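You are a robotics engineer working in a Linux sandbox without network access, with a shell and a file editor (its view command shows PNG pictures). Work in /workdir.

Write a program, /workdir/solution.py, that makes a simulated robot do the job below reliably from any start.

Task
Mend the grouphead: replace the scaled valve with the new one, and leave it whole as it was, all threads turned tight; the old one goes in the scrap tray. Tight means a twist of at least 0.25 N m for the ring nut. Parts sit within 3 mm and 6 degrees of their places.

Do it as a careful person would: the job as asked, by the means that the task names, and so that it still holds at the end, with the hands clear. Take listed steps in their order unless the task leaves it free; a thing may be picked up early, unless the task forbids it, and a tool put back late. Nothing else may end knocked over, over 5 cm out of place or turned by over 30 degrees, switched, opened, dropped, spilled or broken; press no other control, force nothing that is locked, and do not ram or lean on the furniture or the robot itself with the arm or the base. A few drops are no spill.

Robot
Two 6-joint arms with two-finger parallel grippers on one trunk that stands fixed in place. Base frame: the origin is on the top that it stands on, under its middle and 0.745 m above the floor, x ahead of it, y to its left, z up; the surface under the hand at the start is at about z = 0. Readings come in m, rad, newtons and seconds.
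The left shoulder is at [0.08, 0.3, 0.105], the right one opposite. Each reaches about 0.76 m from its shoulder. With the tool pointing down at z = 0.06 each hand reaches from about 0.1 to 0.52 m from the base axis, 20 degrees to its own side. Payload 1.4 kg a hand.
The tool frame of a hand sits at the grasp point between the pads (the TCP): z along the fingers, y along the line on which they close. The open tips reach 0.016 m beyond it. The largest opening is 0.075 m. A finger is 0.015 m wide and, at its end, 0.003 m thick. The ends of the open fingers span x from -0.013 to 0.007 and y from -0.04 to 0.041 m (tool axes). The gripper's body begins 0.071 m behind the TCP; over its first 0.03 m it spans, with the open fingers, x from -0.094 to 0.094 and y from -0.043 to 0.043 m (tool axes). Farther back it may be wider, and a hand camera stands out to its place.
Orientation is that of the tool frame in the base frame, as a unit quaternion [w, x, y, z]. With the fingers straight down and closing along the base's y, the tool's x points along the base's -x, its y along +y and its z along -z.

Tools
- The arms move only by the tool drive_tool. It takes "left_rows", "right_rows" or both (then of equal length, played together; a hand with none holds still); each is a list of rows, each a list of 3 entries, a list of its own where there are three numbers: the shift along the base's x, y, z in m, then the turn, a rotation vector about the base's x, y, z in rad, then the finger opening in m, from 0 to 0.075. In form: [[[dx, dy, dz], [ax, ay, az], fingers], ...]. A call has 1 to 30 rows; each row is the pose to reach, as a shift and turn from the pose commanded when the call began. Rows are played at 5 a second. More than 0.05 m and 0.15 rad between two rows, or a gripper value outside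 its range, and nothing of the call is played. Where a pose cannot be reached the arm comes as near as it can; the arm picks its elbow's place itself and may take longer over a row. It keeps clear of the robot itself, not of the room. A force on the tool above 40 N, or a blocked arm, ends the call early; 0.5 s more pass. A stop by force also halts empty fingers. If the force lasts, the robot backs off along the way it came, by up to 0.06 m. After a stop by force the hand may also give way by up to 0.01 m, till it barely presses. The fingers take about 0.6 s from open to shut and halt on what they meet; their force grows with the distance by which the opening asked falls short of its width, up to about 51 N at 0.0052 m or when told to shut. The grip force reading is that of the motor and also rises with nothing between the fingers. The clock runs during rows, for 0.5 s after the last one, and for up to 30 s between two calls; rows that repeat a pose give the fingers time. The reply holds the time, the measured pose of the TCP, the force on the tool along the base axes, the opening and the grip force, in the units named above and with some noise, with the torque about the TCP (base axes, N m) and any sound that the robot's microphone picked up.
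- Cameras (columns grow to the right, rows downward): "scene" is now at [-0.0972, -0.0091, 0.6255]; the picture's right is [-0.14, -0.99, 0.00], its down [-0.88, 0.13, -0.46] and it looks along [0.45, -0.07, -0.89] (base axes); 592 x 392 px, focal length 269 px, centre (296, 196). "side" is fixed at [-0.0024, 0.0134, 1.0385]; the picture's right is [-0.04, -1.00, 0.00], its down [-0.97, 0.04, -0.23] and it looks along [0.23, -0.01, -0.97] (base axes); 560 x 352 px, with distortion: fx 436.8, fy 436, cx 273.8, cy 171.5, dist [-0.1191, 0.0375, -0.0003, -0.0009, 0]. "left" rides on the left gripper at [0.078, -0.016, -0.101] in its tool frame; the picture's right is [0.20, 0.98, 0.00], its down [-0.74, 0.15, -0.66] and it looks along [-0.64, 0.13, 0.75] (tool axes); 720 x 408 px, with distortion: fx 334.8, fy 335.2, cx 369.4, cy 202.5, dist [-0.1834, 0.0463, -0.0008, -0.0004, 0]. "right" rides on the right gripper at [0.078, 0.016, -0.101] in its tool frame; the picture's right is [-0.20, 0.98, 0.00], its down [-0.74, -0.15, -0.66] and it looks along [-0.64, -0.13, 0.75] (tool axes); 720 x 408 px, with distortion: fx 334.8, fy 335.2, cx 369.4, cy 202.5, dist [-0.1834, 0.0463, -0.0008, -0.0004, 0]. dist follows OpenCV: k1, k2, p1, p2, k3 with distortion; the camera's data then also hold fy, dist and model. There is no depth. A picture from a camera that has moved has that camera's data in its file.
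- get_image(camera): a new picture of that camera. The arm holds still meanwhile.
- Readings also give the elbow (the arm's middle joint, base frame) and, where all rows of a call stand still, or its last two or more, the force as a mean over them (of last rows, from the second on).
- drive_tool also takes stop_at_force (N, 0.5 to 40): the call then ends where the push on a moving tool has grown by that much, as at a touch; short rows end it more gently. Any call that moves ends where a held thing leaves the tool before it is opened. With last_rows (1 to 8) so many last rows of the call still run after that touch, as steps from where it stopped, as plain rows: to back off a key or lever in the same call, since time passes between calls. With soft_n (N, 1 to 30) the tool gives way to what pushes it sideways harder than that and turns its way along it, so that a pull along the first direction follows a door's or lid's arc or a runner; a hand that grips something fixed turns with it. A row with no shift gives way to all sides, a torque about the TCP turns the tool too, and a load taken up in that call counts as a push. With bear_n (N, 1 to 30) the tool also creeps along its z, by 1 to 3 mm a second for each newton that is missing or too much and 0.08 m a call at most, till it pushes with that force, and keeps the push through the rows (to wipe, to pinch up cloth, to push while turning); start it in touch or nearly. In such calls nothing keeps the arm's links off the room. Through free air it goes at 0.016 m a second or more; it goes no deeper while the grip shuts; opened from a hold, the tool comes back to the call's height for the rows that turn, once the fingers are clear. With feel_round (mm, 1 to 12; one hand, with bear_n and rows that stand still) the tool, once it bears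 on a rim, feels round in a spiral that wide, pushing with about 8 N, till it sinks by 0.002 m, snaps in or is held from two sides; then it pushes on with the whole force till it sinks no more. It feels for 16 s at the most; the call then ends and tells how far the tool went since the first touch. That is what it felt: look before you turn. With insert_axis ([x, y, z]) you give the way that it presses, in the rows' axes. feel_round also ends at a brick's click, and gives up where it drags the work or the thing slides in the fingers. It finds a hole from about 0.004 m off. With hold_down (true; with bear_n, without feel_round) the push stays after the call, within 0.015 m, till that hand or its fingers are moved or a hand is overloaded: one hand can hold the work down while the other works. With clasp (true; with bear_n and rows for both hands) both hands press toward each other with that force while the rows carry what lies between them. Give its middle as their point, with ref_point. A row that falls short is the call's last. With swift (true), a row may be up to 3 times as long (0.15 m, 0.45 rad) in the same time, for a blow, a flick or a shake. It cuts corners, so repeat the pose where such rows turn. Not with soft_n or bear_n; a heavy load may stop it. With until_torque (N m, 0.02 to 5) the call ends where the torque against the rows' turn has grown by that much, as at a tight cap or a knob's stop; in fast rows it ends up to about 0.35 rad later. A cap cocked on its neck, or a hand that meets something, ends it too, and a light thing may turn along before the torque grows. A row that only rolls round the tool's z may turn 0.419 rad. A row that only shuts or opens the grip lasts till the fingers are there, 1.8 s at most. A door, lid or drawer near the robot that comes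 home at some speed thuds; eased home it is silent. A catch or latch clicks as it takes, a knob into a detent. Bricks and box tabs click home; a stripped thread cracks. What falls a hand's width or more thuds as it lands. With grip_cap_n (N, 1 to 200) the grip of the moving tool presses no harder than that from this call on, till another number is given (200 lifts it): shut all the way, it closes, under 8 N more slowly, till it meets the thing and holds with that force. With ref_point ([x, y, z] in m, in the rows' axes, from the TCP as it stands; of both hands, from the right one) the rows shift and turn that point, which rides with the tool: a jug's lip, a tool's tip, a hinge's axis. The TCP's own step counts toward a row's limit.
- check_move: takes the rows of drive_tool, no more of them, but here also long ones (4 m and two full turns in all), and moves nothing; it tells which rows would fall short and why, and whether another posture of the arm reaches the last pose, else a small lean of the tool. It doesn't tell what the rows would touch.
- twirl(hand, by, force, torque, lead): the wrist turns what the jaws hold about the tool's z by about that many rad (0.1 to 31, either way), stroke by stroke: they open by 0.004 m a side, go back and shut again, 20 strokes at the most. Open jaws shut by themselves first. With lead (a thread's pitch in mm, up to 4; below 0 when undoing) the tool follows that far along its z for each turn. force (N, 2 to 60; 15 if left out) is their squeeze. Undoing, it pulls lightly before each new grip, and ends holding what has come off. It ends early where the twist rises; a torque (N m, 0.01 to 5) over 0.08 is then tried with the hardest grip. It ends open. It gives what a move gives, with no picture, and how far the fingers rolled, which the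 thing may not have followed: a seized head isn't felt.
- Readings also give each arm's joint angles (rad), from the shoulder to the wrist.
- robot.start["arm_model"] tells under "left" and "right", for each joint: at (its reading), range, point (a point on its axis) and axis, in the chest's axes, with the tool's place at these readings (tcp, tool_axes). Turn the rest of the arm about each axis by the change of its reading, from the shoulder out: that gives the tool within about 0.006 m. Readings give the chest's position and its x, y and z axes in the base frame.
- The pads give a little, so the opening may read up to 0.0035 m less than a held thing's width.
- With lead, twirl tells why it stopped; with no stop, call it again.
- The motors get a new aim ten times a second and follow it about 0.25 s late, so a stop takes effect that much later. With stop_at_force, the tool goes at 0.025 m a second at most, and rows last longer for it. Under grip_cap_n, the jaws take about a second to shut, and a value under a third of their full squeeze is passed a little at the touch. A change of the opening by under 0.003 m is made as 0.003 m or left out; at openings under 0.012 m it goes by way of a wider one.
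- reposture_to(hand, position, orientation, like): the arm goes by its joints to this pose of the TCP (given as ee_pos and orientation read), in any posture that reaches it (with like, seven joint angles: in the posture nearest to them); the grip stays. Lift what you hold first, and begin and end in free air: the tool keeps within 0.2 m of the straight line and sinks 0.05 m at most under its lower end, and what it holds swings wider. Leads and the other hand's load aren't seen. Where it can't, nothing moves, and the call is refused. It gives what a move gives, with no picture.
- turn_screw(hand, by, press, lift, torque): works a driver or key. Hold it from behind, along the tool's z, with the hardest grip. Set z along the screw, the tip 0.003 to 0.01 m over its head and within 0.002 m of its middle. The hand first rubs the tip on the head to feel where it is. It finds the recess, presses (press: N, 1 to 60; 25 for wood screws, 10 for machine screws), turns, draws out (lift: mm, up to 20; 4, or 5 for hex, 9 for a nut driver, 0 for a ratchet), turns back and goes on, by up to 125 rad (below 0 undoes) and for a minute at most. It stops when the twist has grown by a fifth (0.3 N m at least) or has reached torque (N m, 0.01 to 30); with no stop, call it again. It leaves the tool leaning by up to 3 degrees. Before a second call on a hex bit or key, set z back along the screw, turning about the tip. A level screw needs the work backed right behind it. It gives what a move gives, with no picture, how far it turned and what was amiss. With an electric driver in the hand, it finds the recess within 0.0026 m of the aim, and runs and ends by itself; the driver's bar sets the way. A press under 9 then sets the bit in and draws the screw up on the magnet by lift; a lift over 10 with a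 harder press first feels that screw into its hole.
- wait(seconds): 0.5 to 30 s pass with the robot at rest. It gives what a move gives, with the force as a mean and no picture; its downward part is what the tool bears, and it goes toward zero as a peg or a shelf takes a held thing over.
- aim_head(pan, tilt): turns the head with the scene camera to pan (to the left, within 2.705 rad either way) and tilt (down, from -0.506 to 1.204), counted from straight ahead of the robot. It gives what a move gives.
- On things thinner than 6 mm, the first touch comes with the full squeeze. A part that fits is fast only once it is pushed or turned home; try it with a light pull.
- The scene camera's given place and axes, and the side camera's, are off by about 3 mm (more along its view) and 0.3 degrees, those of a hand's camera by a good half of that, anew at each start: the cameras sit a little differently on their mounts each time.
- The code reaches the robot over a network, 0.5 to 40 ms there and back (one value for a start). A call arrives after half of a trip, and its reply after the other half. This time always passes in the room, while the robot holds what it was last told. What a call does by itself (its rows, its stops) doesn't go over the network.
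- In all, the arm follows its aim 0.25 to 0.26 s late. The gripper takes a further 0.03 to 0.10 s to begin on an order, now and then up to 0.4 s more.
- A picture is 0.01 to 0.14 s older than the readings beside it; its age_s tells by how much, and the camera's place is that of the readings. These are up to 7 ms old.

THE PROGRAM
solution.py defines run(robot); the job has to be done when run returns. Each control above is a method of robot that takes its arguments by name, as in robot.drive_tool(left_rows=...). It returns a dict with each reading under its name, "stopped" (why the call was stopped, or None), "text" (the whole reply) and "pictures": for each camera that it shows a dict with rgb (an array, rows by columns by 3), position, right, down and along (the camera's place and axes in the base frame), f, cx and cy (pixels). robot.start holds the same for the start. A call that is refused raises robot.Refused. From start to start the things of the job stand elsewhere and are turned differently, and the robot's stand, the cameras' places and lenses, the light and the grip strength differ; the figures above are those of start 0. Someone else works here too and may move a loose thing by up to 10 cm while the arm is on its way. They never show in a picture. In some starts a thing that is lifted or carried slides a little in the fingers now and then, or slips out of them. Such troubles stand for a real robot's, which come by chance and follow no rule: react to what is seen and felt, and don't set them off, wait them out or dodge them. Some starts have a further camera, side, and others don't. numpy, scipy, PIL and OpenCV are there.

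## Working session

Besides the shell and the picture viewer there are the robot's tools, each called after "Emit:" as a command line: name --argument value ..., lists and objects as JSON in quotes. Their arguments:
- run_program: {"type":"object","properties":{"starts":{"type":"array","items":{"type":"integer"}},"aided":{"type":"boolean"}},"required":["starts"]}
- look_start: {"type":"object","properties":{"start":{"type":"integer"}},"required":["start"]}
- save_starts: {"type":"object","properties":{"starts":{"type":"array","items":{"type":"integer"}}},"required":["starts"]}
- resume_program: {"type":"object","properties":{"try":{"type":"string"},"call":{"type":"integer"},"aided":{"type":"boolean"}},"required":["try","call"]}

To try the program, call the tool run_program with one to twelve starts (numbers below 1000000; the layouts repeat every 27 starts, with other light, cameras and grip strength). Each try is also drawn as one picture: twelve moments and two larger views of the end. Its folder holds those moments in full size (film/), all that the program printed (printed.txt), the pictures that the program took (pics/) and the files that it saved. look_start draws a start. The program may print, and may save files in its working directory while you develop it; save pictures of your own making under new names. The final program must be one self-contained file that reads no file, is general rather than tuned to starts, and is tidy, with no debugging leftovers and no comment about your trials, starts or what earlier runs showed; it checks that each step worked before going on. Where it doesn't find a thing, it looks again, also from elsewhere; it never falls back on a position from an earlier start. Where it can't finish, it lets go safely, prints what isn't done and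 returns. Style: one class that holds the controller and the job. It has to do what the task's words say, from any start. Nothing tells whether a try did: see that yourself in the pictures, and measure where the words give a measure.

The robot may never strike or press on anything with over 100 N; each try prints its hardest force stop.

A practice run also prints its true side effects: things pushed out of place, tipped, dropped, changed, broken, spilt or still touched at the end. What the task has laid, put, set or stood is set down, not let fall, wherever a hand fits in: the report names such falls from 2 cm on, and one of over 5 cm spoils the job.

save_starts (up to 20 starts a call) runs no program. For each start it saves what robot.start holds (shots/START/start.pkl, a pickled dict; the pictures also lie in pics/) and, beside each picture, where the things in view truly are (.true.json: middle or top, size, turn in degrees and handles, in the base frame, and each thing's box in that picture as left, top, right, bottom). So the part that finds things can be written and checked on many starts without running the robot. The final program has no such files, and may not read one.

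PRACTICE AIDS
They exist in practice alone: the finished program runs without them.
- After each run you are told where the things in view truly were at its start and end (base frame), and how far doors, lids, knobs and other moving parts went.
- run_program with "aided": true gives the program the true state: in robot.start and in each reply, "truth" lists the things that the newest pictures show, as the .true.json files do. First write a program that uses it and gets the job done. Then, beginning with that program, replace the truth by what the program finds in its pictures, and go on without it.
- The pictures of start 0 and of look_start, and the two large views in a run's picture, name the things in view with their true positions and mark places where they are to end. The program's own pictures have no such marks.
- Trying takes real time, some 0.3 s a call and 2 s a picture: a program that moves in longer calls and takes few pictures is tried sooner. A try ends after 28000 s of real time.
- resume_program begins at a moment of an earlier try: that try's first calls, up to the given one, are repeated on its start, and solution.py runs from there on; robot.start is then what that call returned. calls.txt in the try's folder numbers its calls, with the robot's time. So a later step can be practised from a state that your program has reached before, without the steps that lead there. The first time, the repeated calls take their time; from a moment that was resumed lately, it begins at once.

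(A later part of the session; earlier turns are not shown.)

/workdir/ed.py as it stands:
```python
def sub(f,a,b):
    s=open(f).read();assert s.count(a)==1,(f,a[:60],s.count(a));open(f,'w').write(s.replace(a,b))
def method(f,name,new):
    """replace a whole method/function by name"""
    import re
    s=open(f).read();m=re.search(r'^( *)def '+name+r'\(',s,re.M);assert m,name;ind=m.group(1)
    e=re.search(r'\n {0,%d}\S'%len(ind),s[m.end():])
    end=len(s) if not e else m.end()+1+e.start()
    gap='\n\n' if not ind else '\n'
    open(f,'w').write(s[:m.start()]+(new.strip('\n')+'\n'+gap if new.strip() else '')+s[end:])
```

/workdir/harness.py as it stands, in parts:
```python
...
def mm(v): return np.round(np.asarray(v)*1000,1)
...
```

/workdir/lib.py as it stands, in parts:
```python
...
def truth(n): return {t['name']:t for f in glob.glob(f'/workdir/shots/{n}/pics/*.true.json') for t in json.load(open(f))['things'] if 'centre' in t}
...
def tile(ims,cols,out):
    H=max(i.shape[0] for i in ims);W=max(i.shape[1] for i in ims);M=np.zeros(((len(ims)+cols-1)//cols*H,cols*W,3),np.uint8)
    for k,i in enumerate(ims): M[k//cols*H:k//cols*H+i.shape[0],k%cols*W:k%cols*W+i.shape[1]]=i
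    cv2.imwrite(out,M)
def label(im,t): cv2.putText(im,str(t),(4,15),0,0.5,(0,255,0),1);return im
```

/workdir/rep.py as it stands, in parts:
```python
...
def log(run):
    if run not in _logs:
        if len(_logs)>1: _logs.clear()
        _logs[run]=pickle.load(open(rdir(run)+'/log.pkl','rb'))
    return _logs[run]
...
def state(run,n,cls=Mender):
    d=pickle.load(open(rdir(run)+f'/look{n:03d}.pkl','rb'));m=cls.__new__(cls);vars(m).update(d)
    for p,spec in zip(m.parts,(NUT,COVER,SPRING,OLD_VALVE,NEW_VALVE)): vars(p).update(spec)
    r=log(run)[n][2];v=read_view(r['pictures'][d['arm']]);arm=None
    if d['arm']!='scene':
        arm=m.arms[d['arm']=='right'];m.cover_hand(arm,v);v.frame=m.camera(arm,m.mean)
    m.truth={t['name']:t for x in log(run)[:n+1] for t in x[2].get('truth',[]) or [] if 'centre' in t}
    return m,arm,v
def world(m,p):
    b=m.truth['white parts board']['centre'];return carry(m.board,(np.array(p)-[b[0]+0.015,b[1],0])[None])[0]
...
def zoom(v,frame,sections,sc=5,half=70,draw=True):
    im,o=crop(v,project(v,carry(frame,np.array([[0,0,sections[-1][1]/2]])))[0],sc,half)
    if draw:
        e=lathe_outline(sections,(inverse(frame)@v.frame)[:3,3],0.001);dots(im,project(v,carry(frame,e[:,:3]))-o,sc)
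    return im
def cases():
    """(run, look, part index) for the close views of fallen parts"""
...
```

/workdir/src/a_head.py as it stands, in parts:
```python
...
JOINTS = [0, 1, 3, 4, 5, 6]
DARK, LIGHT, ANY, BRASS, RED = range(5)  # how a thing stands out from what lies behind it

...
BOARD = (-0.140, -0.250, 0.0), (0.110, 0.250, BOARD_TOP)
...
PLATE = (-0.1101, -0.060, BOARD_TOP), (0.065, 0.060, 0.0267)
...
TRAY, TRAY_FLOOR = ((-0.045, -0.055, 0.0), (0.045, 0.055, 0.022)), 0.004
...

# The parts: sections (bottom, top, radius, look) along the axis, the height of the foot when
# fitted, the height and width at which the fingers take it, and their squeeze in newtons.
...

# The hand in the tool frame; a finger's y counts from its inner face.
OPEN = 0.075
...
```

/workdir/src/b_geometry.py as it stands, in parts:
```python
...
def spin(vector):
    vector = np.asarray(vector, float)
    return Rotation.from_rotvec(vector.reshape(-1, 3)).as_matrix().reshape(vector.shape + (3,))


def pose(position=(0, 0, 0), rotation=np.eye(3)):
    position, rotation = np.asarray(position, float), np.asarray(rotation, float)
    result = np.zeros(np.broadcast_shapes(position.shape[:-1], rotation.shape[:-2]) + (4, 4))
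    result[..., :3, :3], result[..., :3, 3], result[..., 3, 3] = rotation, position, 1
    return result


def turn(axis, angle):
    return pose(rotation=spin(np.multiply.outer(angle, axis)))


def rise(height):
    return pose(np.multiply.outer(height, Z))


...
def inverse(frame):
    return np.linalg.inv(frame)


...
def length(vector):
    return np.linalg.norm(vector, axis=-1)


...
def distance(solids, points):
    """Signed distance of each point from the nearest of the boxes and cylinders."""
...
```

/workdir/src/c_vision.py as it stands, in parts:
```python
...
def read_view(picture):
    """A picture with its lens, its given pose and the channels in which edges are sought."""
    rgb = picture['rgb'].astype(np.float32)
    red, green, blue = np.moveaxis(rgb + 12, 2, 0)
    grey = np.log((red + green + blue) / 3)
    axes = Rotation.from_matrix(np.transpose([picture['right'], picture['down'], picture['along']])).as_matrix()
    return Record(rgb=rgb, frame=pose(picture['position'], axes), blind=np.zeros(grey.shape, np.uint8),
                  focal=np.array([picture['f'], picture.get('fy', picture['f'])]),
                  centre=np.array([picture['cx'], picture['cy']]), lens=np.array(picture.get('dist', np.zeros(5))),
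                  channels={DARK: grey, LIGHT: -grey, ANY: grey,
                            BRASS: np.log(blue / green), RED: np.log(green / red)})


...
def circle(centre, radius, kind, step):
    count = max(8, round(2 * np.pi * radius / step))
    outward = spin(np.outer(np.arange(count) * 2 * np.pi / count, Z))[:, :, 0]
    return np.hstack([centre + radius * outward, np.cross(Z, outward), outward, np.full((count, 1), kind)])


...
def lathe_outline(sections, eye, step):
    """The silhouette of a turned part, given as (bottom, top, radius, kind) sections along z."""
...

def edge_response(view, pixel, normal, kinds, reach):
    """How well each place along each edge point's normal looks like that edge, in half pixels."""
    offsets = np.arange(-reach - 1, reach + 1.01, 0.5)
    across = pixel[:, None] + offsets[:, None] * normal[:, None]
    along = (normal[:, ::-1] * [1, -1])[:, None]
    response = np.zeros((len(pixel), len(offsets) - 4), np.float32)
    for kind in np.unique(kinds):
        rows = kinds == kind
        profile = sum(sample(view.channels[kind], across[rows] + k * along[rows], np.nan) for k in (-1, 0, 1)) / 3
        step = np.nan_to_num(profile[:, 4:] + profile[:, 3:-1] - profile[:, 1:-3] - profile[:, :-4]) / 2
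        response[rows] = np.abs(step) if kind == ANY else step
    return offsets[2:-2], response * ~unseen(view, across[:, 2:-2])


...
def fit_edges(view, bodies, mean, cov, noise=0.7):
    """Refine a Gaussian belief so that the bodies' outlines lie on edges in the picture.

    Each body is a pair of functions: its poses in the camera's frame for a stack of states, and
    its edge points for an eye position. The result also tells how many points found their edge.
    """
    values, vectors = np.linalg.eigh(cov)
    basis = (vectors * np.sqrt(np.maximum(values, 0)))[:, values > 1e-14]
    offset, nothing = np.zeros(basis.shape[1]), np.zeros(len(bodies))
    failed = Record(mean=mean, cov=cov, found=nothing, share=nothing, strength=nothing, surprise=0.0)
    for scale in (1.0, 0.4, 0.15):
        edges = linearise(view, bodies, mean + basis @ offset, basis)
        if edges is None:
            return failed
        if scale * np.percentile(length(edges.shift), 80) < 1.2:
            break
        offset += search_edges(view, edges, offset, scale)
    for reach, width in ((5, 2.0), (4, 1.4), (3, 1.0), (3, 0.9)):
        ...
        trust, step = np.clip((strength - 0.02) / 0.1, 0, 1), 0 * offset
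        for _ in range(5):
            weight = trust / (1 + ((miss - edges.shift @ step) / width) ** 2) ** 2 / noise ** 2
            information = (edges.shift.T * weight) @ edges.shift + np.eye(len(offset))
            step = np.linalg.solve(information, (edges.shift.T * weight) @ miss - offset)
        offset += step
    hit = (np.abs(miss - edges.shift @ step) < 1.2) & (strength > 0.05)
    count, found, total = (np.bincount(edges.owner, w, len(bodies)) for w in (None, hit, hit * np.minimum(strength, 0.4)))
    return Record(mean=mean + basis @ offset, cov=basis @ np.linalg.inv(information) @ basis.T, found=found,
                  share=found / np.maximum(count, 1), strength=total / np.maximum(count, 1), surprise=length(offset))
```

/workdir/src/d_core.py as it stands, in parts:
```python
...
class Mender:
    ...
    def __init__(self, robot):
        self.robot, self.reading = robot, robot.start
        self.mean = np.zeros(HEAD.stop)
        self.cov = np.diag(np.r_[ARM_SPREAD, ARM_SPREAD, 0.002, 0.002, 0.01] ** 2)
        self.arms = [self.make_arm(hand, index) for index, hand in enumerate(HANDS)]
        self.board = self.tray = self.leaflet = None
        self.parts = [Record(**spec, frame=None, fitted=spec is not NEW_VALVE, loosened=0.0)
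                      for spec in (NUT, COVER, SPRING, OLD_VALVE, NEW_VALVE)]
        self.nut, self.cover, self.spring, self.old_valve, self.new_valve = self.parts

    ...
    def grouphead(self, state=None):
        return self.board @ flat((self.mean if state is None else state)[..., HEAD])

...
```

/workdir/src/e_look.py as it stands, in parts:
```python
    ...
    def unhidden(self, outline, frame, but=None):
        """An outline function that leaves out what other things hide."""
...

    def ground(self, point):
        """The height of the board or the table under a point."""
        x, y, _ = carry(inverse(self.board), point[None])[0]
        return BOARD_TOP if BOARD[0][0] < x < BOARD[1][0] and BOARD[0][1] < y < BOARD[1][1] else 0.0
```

View /workdir/tmp/m.png

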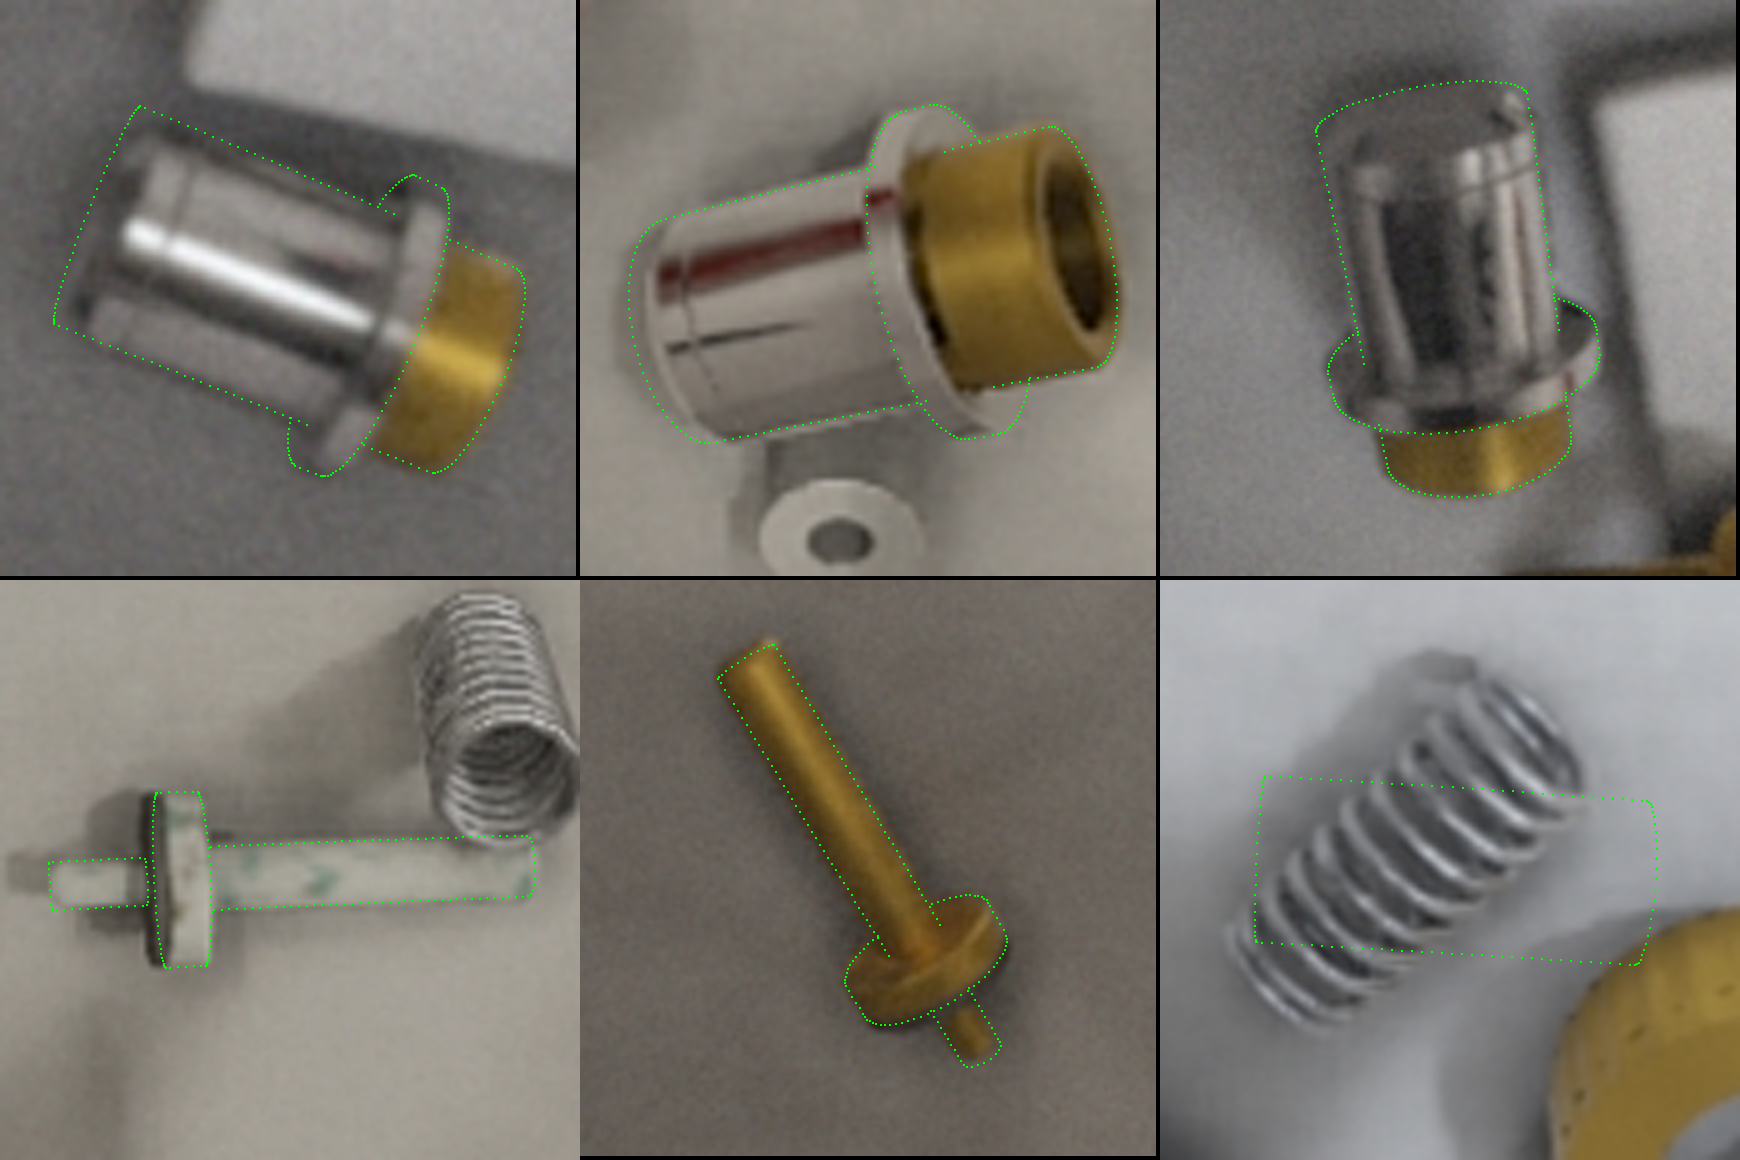

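```bash
cd /workdir; python - <<'E'
import ed
A='src/a_head.py'
ed.sub(A,"DARK, LIGHT, ANY, BRASS, RED = range(5)","DARK, LIGHT, ANY, BRASS, RED, STRIPED = range(6)")
s=open(A).read();i=s.index('# The parts: sections');j=s.index('# The hand in the tool frame')
s=s[:i]+'''# The parts: sections (bottom, top, radius, look) along the axis, rings (height, radius) on the end
# faces, the height of the foot when fitted, the tilt when lying, the fingers' squeeze in newtons,
# and the height and width at which they take it from above and, if they can, from below.
NUT = dict(name='ring nut', sections=[(0.0, 0.019, 0.0236, BRASS)], rings=[(0.0, 0.0185), (0.019, 0.0138)],
           seat=0.087, lying=np.pi / 2, squeeze=40, holds=[(0.020, 0.047), (-0.001, 0.047)])
COVER = dict(name='valve cover', rings=[(0.0, 0.009), (0.046, 0.0097)],
             sections=[(0.0, 0.012, 0.0123, BRASS), (0.012, 0.015, 0.0175, ANY), (0.015, 0.043, 0.0127, ANY),
                       (0.043, 0.046, 0.0097, ANY)],
             seat=0.085, lying=1.73, squeeze=30, holds=[(0.035, 0.0254), (-0.004, 0.0246)])
SPRING = dict(name='valve spring', sections=[(0.0, 0.038, 0.0080, STRIPED)], rings=[],
              seat=0.079, lying=np.pi / 2, squeeze=15, holds=[(0.037, 0.0164)])
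NEW_VALVE = dict(name='new valve', rings=[],
                 sections=[(0.0, 0.012, 0.003, BRASS), (0.012, 0.014, 0.0105, DARK), (0.014, 0.019, 0.011, BRASS),
                           (0.019, 0.062, 0.004, BRASS)],
                 seat=0.060, lying=1.73, squeeze=30, holds=[(0.056, 0.008)])
OLD_VALVE = dict(NEW_VALVE, name='scaled valve',
                 sections=[(*shape, ANY if look == BRASS else look) for *shape, look in NEW_VALVE['sections']])

'''+s[j:]
open(A,'w').write(s)
C='src/c_vision.py'
ed.sub(C,'''    axes = Rotation.from_matrix''','''    smooth, disc = cv2.GaussianBlur(grey, (0, 0), 0.8), cv2.getStructuringElement(cv2.MORPH_ELLIPSE, (9, 9))
    stripes = cv2.morphologyEx(smooth, cv2.MORPH_CLOSE, disc) - cv2.morphologyEx(smooth, cv2.MORPH_OPEN, disc)
    axes = Rotation.from_matrix''')
ed.sub(C,'''channels={DARK: grey, LIGHT: -grey, ANY: grey,
                            BRASS: np.log(blue / green), RED: np.log(green / red)})''','''channels={DARK: grey, LIGHT: -grey, ANY: grey, BRASS: np.log(blue / green), RED: np.log(green / red),
                            STRIPED: -cv2.GaussianBlur(np.minimum(stripes, 0.3), (0, 0), 1.0)})''')
ed.sub(C,'''def edge_response(''','''def part_outline(part, eye):
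    rings = [circle(height * Z, radius, ANY, 0.002) for height, radius in part.rings if (eye[2] > height) == (height > 0)]
    return np.vstack([lathe_outline(part.sections, eye, 0.002)] + rings)


def displaced(part, frame, steps):
    """A part's pose after shifts and turns about its middle."""
    middle = frame @ rise(part.height / 2)
    return pose(middle[:3, 3] + steps[..., :3], spin(steps[..., 3:]) @ frame[:3, :3]) @ rise(-part.height / 2)


def edge_response(''')
ed.sub(C,"found=nothing, share=nothing, strength=nothing, surprise=0.0)","count=nothing, found=nothing, share=nothing, strength=nothing, surprise=0.0)")
ed.sub(C,"@ basis.T, found=found,\n                  share=","@ basis.T, count=count, found=found,\n                  share=")
ed.sub('src/d_core.py',"self.parts = [Record(**spec, frame=None,","self.parts = [Record(**spec, height=spec['sections'][-1][1], frame=None,")
ed.sub('rep.py',"vars(p).update(spec)","vars(p).update(spec,height=spec['sections'][-1][1])")
E
cat > src/f_find.py <<'E'

    # ---- finding the parts

    def resting(self, part, point, heading, tilt):
        """The pose of a part that is tilted from upright and rests at a point's level with its middle over it."""
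        frame = turn(Z, heading) @ turn(Y, tilt) @ rise(-part.height / 2)
        lowest = min(frame[2, 3] + z * np.cos(tilt) - radius * abs(np.sin(tilt))
                     for bottom, top, radius, _ in part.sections for z in (bottom, top))
        return pose(point - lowest * Z) @ frame

    def fit_part(self, view, part, guess):
        """Refine a guess of a part's pose with a picture; its merit grows with the edges that bear it out."""
        frame = guess.frame
        outline = self.unhidden(lambda eye: part_outline(part, eye), frame, but=part)
        fit = fit_edges(view, [(lambda s: inverse(view.frame) @ displaced(part, frame, s), outline)], np.zeros(6), guess.cov)
        count, found = fit.count[0], fit.found[0]
        merit = (found + 2.5 * count * fit.strength[0]) / (count + 15) - 0.006 * fit.surprise ** 2
        return Record(frame=displaced(part, frame, fit.mean), cov=fit.cov + np.diag([0.001] * 3 + [0.01] * 3) ** 2,
                      merit=guess.merit + merit, seen=found / (count + 5), fit=fit)

    def guesses(self, part, point):
        """The ways in which a part may have come to rest near a point."""
        headings = np.arange(0, np.pi if part is self.spring else 2 * np.pi, np.pi / 6)
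        ways = [(0, 0)] + [(0, np.pi)] * (len(part.holds) > 1) + [(heading, part.lying) for heading in headings]
        level = point * [1, 1, 0] + self.ground(point) * Z
        return [Record(frame=self.resting(part, level, *way), merit=0.0,
                       cov=np.diag([0.006, 0.006, 0.005, 0.12, 0.12, 0.2]) ** 2) for way in ways]
E
cat > t.py <<'E'
from rep import *
import itertools,sys
ims=[];rnd=np.random.default_rng(int(sys.argv[1]))
for (run,k),grp in itertools.groupby(cases(),lambda c:(c[0],c[2])):
    G=None;t0=time.time();out=[]
    for _,n,_ in grp:
        m,arm,v=state(run,n);p=m.parts[k];t=m.truth[p.name];c=world(m,t['centre']);m.new_valve.frame=None
        if G is None: G=m.guesses(p,c+rnd.normal(size=3)*0.004)
        G=sorted([m.fit_part(v,p,g) for g in G],key=lambda g:-g.merit)[:8];g=G[0]
        mid=lambda g:(g.frame@rise(p.height/2))[:3,3];tl=lambda g:np.degrees(np.arccos(g.frame[2,2]))
        riv=[h for h in G if abs(h.frame[:3,2]@g.frame[:3,2] if k==2 else 0)<0.9 and h.frame[:3,2]@g.frame[:3,2]<0.9]
        out.append(f"{mm(mid(g)-c)} tilt {tl(g):.0f}/{t['tilt']} m {g.merit:.2f} seen {g.seen:.2f} riv {riv[0].merit if riv else 0:.2f}")
        ims.append(label(zoom(v,g.frame,p.sections,2,62),f"{run[1]}/{n}"))
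    print(run[1],p.name[:12].ljust(12),' | '.join(out),f'{time.time()-t0:.1f}s')
tile(ims,7,'tmp/m.png')
E
python t.py 0
```

```text
2 ring nut     [-0.2  0.9  1.1] tilt 12/16 m 1.32 seen 0.86 riv 0.98 2.0s
2 valve cover  [11.   2.9 -9.1] tilt 95/99 m 1.11 seen 0.80 riv 0.66 | [ 10.    2.5 -10.1] tilt 95/99 m 1.58 seen 0.37 riv 1.40 3.1s
2 valve spring [ 3.2 -3.  -6.3] tilt 88/90 m 0.52 seen 0.54 riv 0.25 0.5s
2 scaled valve [ 1.   0.5 -1.2] tilt 100/100 m 1.10 seen 0.77 riv 0.67 | [-0.1  0.  -0.2] tilt 100/100 m 2.12 seen 0.69 riv 1.19 2.0s
2 new valve    [ 1.7  0.  -1.1] tilt 116/115 m 0.86 seen 0.66 riv 0.56 | [ 2.3 -1.4 -1.4] tilt 115/115 m 1.96 seen 0.77 riv 0.77 2.6s
5 ring nut     [ 1.9 -0.7 -2.2] tilt 1/0 m 1.30 seen 0.82 riv 0.94 | [ 0.9  0.1 -0.4] tilt 0/0 m 2.60 seen 0.85 riv 1.58 2.1s
5 valve cover  [ 1.3 -0.6 -0. ] tilt 98/99 m 1.19 seen 0.80 riv 0.57 | [ 1.3 -0.2  1. ] tilt 98/99 m 2.22 seen 0.69 riv 0.98 3.3s
5 valve spring [  6.9  -4.3 -12.6] tilt 88/90 m 0.79 seen 0.78 riv 0.48 | [ 5.   1.6 -7.3] tilt 90/90 m 1.29 seen 0.63 riv 0.50 1.1s
5 scaled valve [ 1.4  0.3 -1.6] tilt 99/99 m 1.03 seen 0.73 riv 0.61 1.7s
5 new valve    [ 4.7  1.2 -4.2] tilt 97/99 m 1.20 seen 0.78 riv 0.52 1.5s
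7 ring nut     [ 1.7  0.6 -2. ] tilt 1/0 m 1.38 seen 0.85 riv 0.93 | [ 1.2 -0.5 -0.9] tilt 0/0 m 2.78 seen 0.86 riv 1.84 2.3s
7 valve cover  [ 1.4 -0.   1.8] tilt 5/0 m 1.14 seen 0.77 riv 0.78 | [0.3 0.4 1.7] tilt 3/0 m 2.56 seen 0.86 riv 1.25 3.3s
7 valve spring [  7.8  -4.5 -13.4] tilt 93/90 m 0.59 seen 0.61 riv 0.19 | [ 3.1  2.7 -6.6] tilt 88/90 m 1.00 seen 0.57 riv 0.43 1.3s
7 scaled valve [ 1.4 -1.8 -2.3] tilt 97/99 m 1.15 seen 0.78 riv 0.63 2.0s
7 new valve    [ 5.4  3.2 -8.8] tilt 3/0 m 1.25 seen 0.81 riv 0.95 | [ 2.4 -1.8 -4.8] tilt 1/0 m 2.22 seen 0.76 riv 1.19 2.8s
21 ring nut     [-3.1 -3.3  6.8] tilt 179/180 m 1.32 seen 0.84 riv 1.04 | [-0.   1.8  4.5] tilt 178/180 m 2.36 seen 0.83 riv 1.41 2.6s
21 valve cover  [ 0.9 -0.5  0.2] tilt 100/99 m 1.22 seen 0.78 riv 0.76 | [ 0.8 -0.2  1.1] tilt 100/99 m 2.55 seen 0.80 riv 1.39 3.2s
21 valve spring [-2.6  0.5  5.1] tilt 5/0 m 0.67 seen 0.65 riv 0.27 | [-0.8  0.3  1.1] tilt 1/0 m 1.32 seen 0.66 riv 0.40 1.4s
21 scaled valve [ 1.2  0.2 -1.5] tilt 89/99 m 1.28 seen 0.84 riv 0.70 | [-0.   0.6 -0.3] tilt 99/99 m 2.39 seen 0.77 riv 1.24 2.6s
21 new valve    [ 5.   0.8 -4.2] tilt 99/99 m 1.31 seen 0.87 riv 0.61 | [ 2.5 -2.  -1.2] tilt 99/99 m 2.42 seen 0.81 riv 1.10 3.2s
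```

```bash
cd /workdir; python - <<'E'
import ed
ed.sub('src/a_head.py',"sections=[(0.0, 0.038, 0.0080, STRIPED)]","sections=[(0.001, 0.037, 0.0075, STRIPED)]")
ed.sub('src/d_core.py',"height=spec['sections'][-1][1], frame=None,","height=spec['sections'][0][0] + spec['sections'][-1][1], frame=None,")
ed.sub('rep.py',"height=spec['sections'][-1][1])","height=spec['sections'][0][0]+spec['sections'][-1][1])")
ed.method('src/c_vision.py','displaced','''
def displaced(part, frame, steps):
    """A part's pose after shifts and turns about its middle; two more numbers may widen and lengthen it."""
    middle = frame @ rise(part.height / 2)
    rotation = spin(steps[..., 3:6]) @ frame[:3, :3]
    if steps.shape[-1] > 6:
        rotation = rotation * (1 + steps[..., None, [6, 6, 7]])
    return pose(middle[:3, 3] + steps[..., :3], rotation) @ rise(-part.height / 2)
''')
ed.method('src/f_find.py','fit_part','''
    def fit_part(self, view, part, guess):
        """Refine a guess of a part's pose with a picture; its merit grows with the edges that bear it out."""
        frame, cov = guess.frame, np.diag([0] * 6 + [0.0003 / part.sections[-1][2], 0.0007 / part.height]) ** 2
        cov[:6, :6] = guess.cov
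        outline = self.unhidden(lambda eye: part_outline(part, eye), frame, but=part)
        fit = fit_edges(view, [(lambda s: inverse(view.frame) @ displaced(part, frame, s), outline)], np.zeros(8), cov, 1.0)
        count, found = fit.count[0], fit.found[0]
        merit = (found + 2.5 * count * fit.strength[0]) / (count + 15) - 0.006 * fit.surprise ** 2
        return Record(frame=displaced(part, frame, fit.mean[:6]), merit=guess.merit + merit, seen=found / (count + 5),
                      cov=fit.cov[:6, :6] + np.diag([0.0007] * 3 + [0.01] * 3) ** 2, fit=fit)
''')
ed.method('src/e_look.py','ground','''
    def ground(self, point):
        """The height of the table, the board, the grouphead's plate or the tray's floor under a point."""
        floors = [(self.board, *BOARD), (self.grouphead(), *PLATE)]
        if self.tray is not None:
            floors.append((self.tray, TRAY[0], TRAY[1][:2] + (TRAY_FLOOR,)))
        return max([0.0] + [frame[2, 3] + high[2] for frame, low, high in floors
                            if distance([box(frame, low[:2] + (-1,), high[:2] + (1,))], point[None])[0] < 0])
''')
ed.sub('src/f_find.py',"np.diag([0.006, 0.006, 0.005, 0.12, 0.12, 0.2])","np.diag([0.006, 0.006, 0.004, 0.1, 0.1, 0.2])")
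ed.sub('t.py',"m {g.merit:.2f}","sc {g.fit.mean[6:].round(2)} m {g.merit:.2f}")
E
python t.py 1
```

```text
2 ring nut     [ 4.3 -1.7 -5. ] tilt 15/16 sc [0.02 0.03] m 1.21 seen 0.81 riv 1.02 1.8s
2 valve cover  [-6.   0.8 -1.4] tilt 102/99 sc [-0.01  0.  ] m 0.80 seen 0.56 riv 0.64 | [-3.9  1.  -3.4] tilt 102/99 sc [-0.01  0.02] m 1.36 seen 0.41 riv 1.27 3.4s
2 valve spring [ 0.8 -0.9 -0.1] tilt 88/90 sc [-0.01  0.  ] m 0.53 seen 0.54 riv 0.20 0.5s
2 scaled valve [ 1.3  0.8 -1.5] tilt 100/100 sc [ 0.04 -0.  ] m 1.12 seen 0.79 riv 0.70 | [-0.1 -0.1  0. ] tilt 100/100 sc [-0. -0.] m 2.15 seen 0.69 riv 1.13 2.8s
2 new valve    [ 1.  -2.2  4.5] tilt 106/115 sc [-0.02 -0.  ] m 0.76 seen 0.55 riv 0.40 | [ 1.  -0.7  0.4] tilt 115/115 sc [-0.04 -0.  ] m 1.78 seen 0.75 riv 0.76 3.0s
5 ring nut     [ 1.7 -0.6 -1.8] tilt 1/0 sc [-0.  0.] m 1.30 seen 0.82 riv 0.92 | [ 0.8  0.  -0.1] tilt 0/0 sc [-0.  0.] m 2.64 seen 0.86 riv 1.48 2.4s
5 valve cover  [ 1.1 -0.5  0.2] tilt 98/99 sc [ 0. -0.] m 1.19 seen 0.81 riv 0.59 | [ 1.  -0.5  0.7] tilt 99/99 sc [ 0.03 -0.  ] m 2.26 seen 0.74 riv 0.97 2.9s
5 valve spring [ 1.2 -0.4 -0.1] tilt 88/90 sc [-0.03  0.  ] m 0.82 seen 0.78 riv 0.55 | [ 0.8 -0.1  0.3] tilt 89/90 sc [-0.01 -0.  ] m 1.51 seen 0.65 riv 0.58 0.9s
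5 scaled valve [-5.6 -7.2  0.5] tilt 95/99 sc [ 0.05 -0.  ] m 0.73 seen 0.53 riv 0.70 1.6s
5 new valve    [ 2.4  0.3 -0.9] tilt 99/99 sc [-0.03 -0.  ] m 1.21 seen 0.78 riv 0.54 1.8s
7 ring nut     [ 1.6  0.6 -1.9] tilt 1/0 sc [-0. -0.] m 1.38 seen 0.86 riv 0.94 | [ 0.9 -0.3 -0.2] tilt 0/0 sc [-0.   -0.01] m 2.79 seen 0.86 riv 1.86 2.1s
7 valve cover  [ 2.9 -0.1 -0.8] tilt 5/0 sc [ 0.02 -0.  ] m 1.08 seen 0.73 riv 0.82 | [0.3 0.4 1.8] tilt 3/0 sc [ 0. -0.] m 2.53 seen 0.86 riv 1.31 2.8s
7 valve spring [ 1.3 -3.5 -2. ] tilt 91/90 sc [-0.03 -0.  ] m 0.68 seen 0.65 riv 0.16 | [-0.2 -2.1  2.8] tilt 86/90 sc [-0.01  0.01] m 1.21 seen 0.52 riv 0.42 0.9s
7 scaled valve [ 1.3 -1.7 -2.2] tilt 99/99 sc [ 0.04 -0.  ] m 1.17 seen 0.79 riv 0.62 1.4s
7 new valve    [-0.4 -0.8  0.3] tilt 1/0 sc [-0.08  0.  ] m 1.28 seen 0.82 riv 0.64 | [-0.1 -0.5 -0.1] tilt 0/0 sc [-0.05  0.  ] m 2.42 seen 0.78 riv 1.11 2.1s
21 ring nut     [-1.5 -1.3  4.2] tilt 179/180 sc [ 0.01 -0.02] m 1.23 seen 0.79 riv 1.10 | [0.3 1.2 1.7] tilt 178/180 sc [0.02 0.  ] m 2.43 seen 0.83 riv 1.62 2.6s
21 valve cover  [ 0.9 -0.5  0.1] tilt 100/99 sc [ 0. -0.] m 1.25 seen 0.79 riv 0.75 | [ 0.7 -0.4  0.6] tilt 100/99 sc [ 0.01 -0.  ] m 2.58 seen 0.79 riv 1.51 2.8s
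21 valve spring [-1.3  0.9  2.6] tilt 2/0 sc [ 0.06 -0.  ] m 0.62 seen 0.62 riv 0.28 | [-1.5  1.1  2.3] tilt 1/0 sc [ 0.04 -0.  ] m 1.30 seen 0.65 riv 0.29 0.9s
21 scaled valve [ 0.6  0.1 -0.4] tilt 99/99 sc [-0.02  0.  ] m 1.30 seen 0.87 riv 0.69 | [-0.7  0.3  0.5] tilt 99/99 sc [ 0. -0.] m 2.49 seen 0.81 riv 1.25 2.1s
21 new valve    [ 3.9  0.5 -2.3] tilt 99/99 sc [-0.02 -0.01] m 1.31 seen 0.87 riv 0.63 | [ 1.3 -1.   1.2] tilt 99/99 sc [-0.02 -0.  ] m 2.50 seen 0.82 riv 0.96 2.0s
```

```bash
cd /workdir; python - <<'E'
import ed
ed.method('src/c_vision.py','part_outline','''
def part_outline(part, eye):
    """A part's edge points. Brass counts double on a part that also mirrors its surroundings."""
    edges = lathe_outline(part.sections, eye, 0.002)
    rings = [circle(height * Z, radius, ANY, 0.002) for height, radius in part.rings if (eye[2] > height) == (height > 0)]
    return np.vstack([edges] + rings + [edges[edges[:, 9] == BRASS]] * (part.sections[-1][3] != BRASS))
''')
s=open('src/f_find.py').read();i=s.index('    def guesses(')
s=s[:i]+'''    def guess(self, part, point, heading, tilt):
        level = point * [1, 1, 0] + self.ground(point) * Z
        return Record(frame=self.resting(part, level, heading, tilt), merit=0.0,
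                      cov=np.diag([0.006, 0.006, 0.004, 0.1, 0.1, 0.2]) ** 2)

    def identify(self, part, views, point):
        """The pose near a point, among all ways of resting, that the pictures bear out best."""
        def fitted(guess):
            for view in views:
                guess = self.fit_part(view, part, guess)
            return guess

        headings = np.arange(0, np.pi if part is self.spring else 2 * np.pi, np.pi / 6)
        ways = [(0, 0)] + [(0, np.pi)] * (len(part.holds) > 1) + [(heading, part.lying) for heading in headings]
        results = [fitted(self.guess(part, point, *way)) for way in ways]
        for _ in range(2):
            views = views[::-1]
            for result in sorted(results, key=lambda result: -result.merit)[:4]:
                x, y, z = result.frame[:3, 2]
                tilt = min({tilt for _, tilt in ways}, key=lambda tilt: abs(np.cos(tilt) - z))
                results.append(fitted(self.guess(part, middle_of(part, result.frame), np.arctan2(y, x), tilt)))
        return max(results, key=lambda result: result.merit)
'''
open('src/f_find.py','w').write(s)
ed.sub('src/c_vision.py','def displaced(','''def middle_of(part, frame):
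    return frame[..., :3, 3] + part.height / 2 * frame[..., :3, 2]


def displaced(''')
ed.sub('src/c_vision.py',"    middle = frame @ rise(part.height / 2)\n","")
ed.sub('src/c_vision.py',"pose(middle[:3, 3] + steps","pose(middle_of(part, frame) + steps")
E
cat > t.py <<'E'
from rep import *
import itertools,sys
rnd=np.random.default_rng(int(sys.argv[1]));t0=time.time()
for (run,k),grp in itertools.groupby(cases(),lambda c:(c[0],c[2])):
    V=[];out=[]
    for _,n,_ in grp: m,arm,v=state(run,n);V.append(v)
    p=m.parts[k];t=m.truth[p.name];c=world(m,t['centre']);m.new_valve.frame=None
    for i in range(3):
        g=m.identify(p,V,c+rnd.normal(size=3)*0.005)
        out.append(f"{length(middle_of(p,g.frame)-c)*1000:4.1f} {np.degrees(np.arccos(g.frame[2,2]))-t['tilt']:3.0f}d m{g.merit/len(V):.2f}")
    g=m.identify(p,V,c+[0.05,0.03,0]);h=m.identify(p,V,c-[0.01,0.06,0])
    print(run[1],len(V),p.name[:12].ljust(12),' | '.join(out),f'   false {g.merit/len(V):.2f} {h.merit/len(V):.2f}')
print(time.time()-t0)
E
python t.py 1
```

```text
2 1 ring nut      5.0  -4d m1.38 |  4.6  -4d m1.37 |  4.7  -4d m1.36    false 0.86 0.44
2 2 valve cover   2.6  -1d m1.08 |  2.6  -1d m1.08 |  2.6  -1d m1.07    false 0.40 0.20
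2 1 valve spring  2.1   0d m0.64 |  2.1   0d m0.66 |  1.9   0d m0.62    false 0.00 0.07
2 2 scaled valve  0.2  -0d m1.08 |  0.1   0d m1.08 |  0.1  -0d m1.08    false 0.58 0.44
2 2 new valve     1.3   0d m0.99 |  1.4   0d m0.97 |  1.4   0d m0.98    false 0.15 0.40
5 2 ring nut      0.8   0d m1.34 |  0.8   0d m1.33 |  0.8   0d m1.33    false 0.12 0.25
5 2 valve cover   1.3  -0d m1.20 |  1.3  -0d m1.20 |  1.3  -0d m1.20    false 0.17 0.43
5 2 valve spring  1.1  -1d m0.76 |  1.1   1d m0.76 |  0.9  -1d m0.76    false 0.06 0.24
5 1 scaled valve  8.4  -5d m0.78 |  0.9   1d m1.04 |  0.7   1d m1.05    false 0.50 0.60
5 1 new valve     3.1  -1d m1.24 |  3.3  -1d m1.23 |  3.2  -1d m1.23    false 0.23 0.10
7 2 ring nut      1.0   0d m1.40 |  0.9   0d m1.40 |  0.9   0d m1.40    false 0.21 0.16
7 2 valve cover   2.0   3d m1.28 |  2.0   3d m1.28 |  1.9   3d m1.28    false 0.32 0.54
7 2 valve spring  0.9  -1d m0.67 |  0.9  -1d m0.67 |  0.9  -1d m0.66    false 0.00 0.18
7 1 scaled valve  2.9   1d m1.20 |  2.9   1d m1.21 |  2.8   1d m1.19    false 0.76 0.08
7 2 new valve     0.5   0d m1.20 |  0.6   0d m1.21 |  0.5   0d m1.21    false 0.25 0.07
21 2 ring nut      1.8  -4d m1.23 |  1.9  -4d m1.22 |  1.8  -4d m1.23    false 0.41 0.32
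21 2 valve cover   1.1   2d m1.39 |  1.0   2d m1.36 |  1.0   2d m1.37    false 0.29 0.39
21 2 valve spring  3.0   1d m0.67 |  3.0   1d m0.67 |  3.0   1d m0.67    false 0.00 0.00
21 2 scaled valve  0.3  -0d m1.25 |  2.6  -9d m1.02 |  0.3  -0d m1.25    false 0.09 0.58
21 2 new valve     2.2   0d m1.25 |  2.2   0d m1.25 |  2.2   0d m1.26    false 0.20 0.02
467.20016980171204
```

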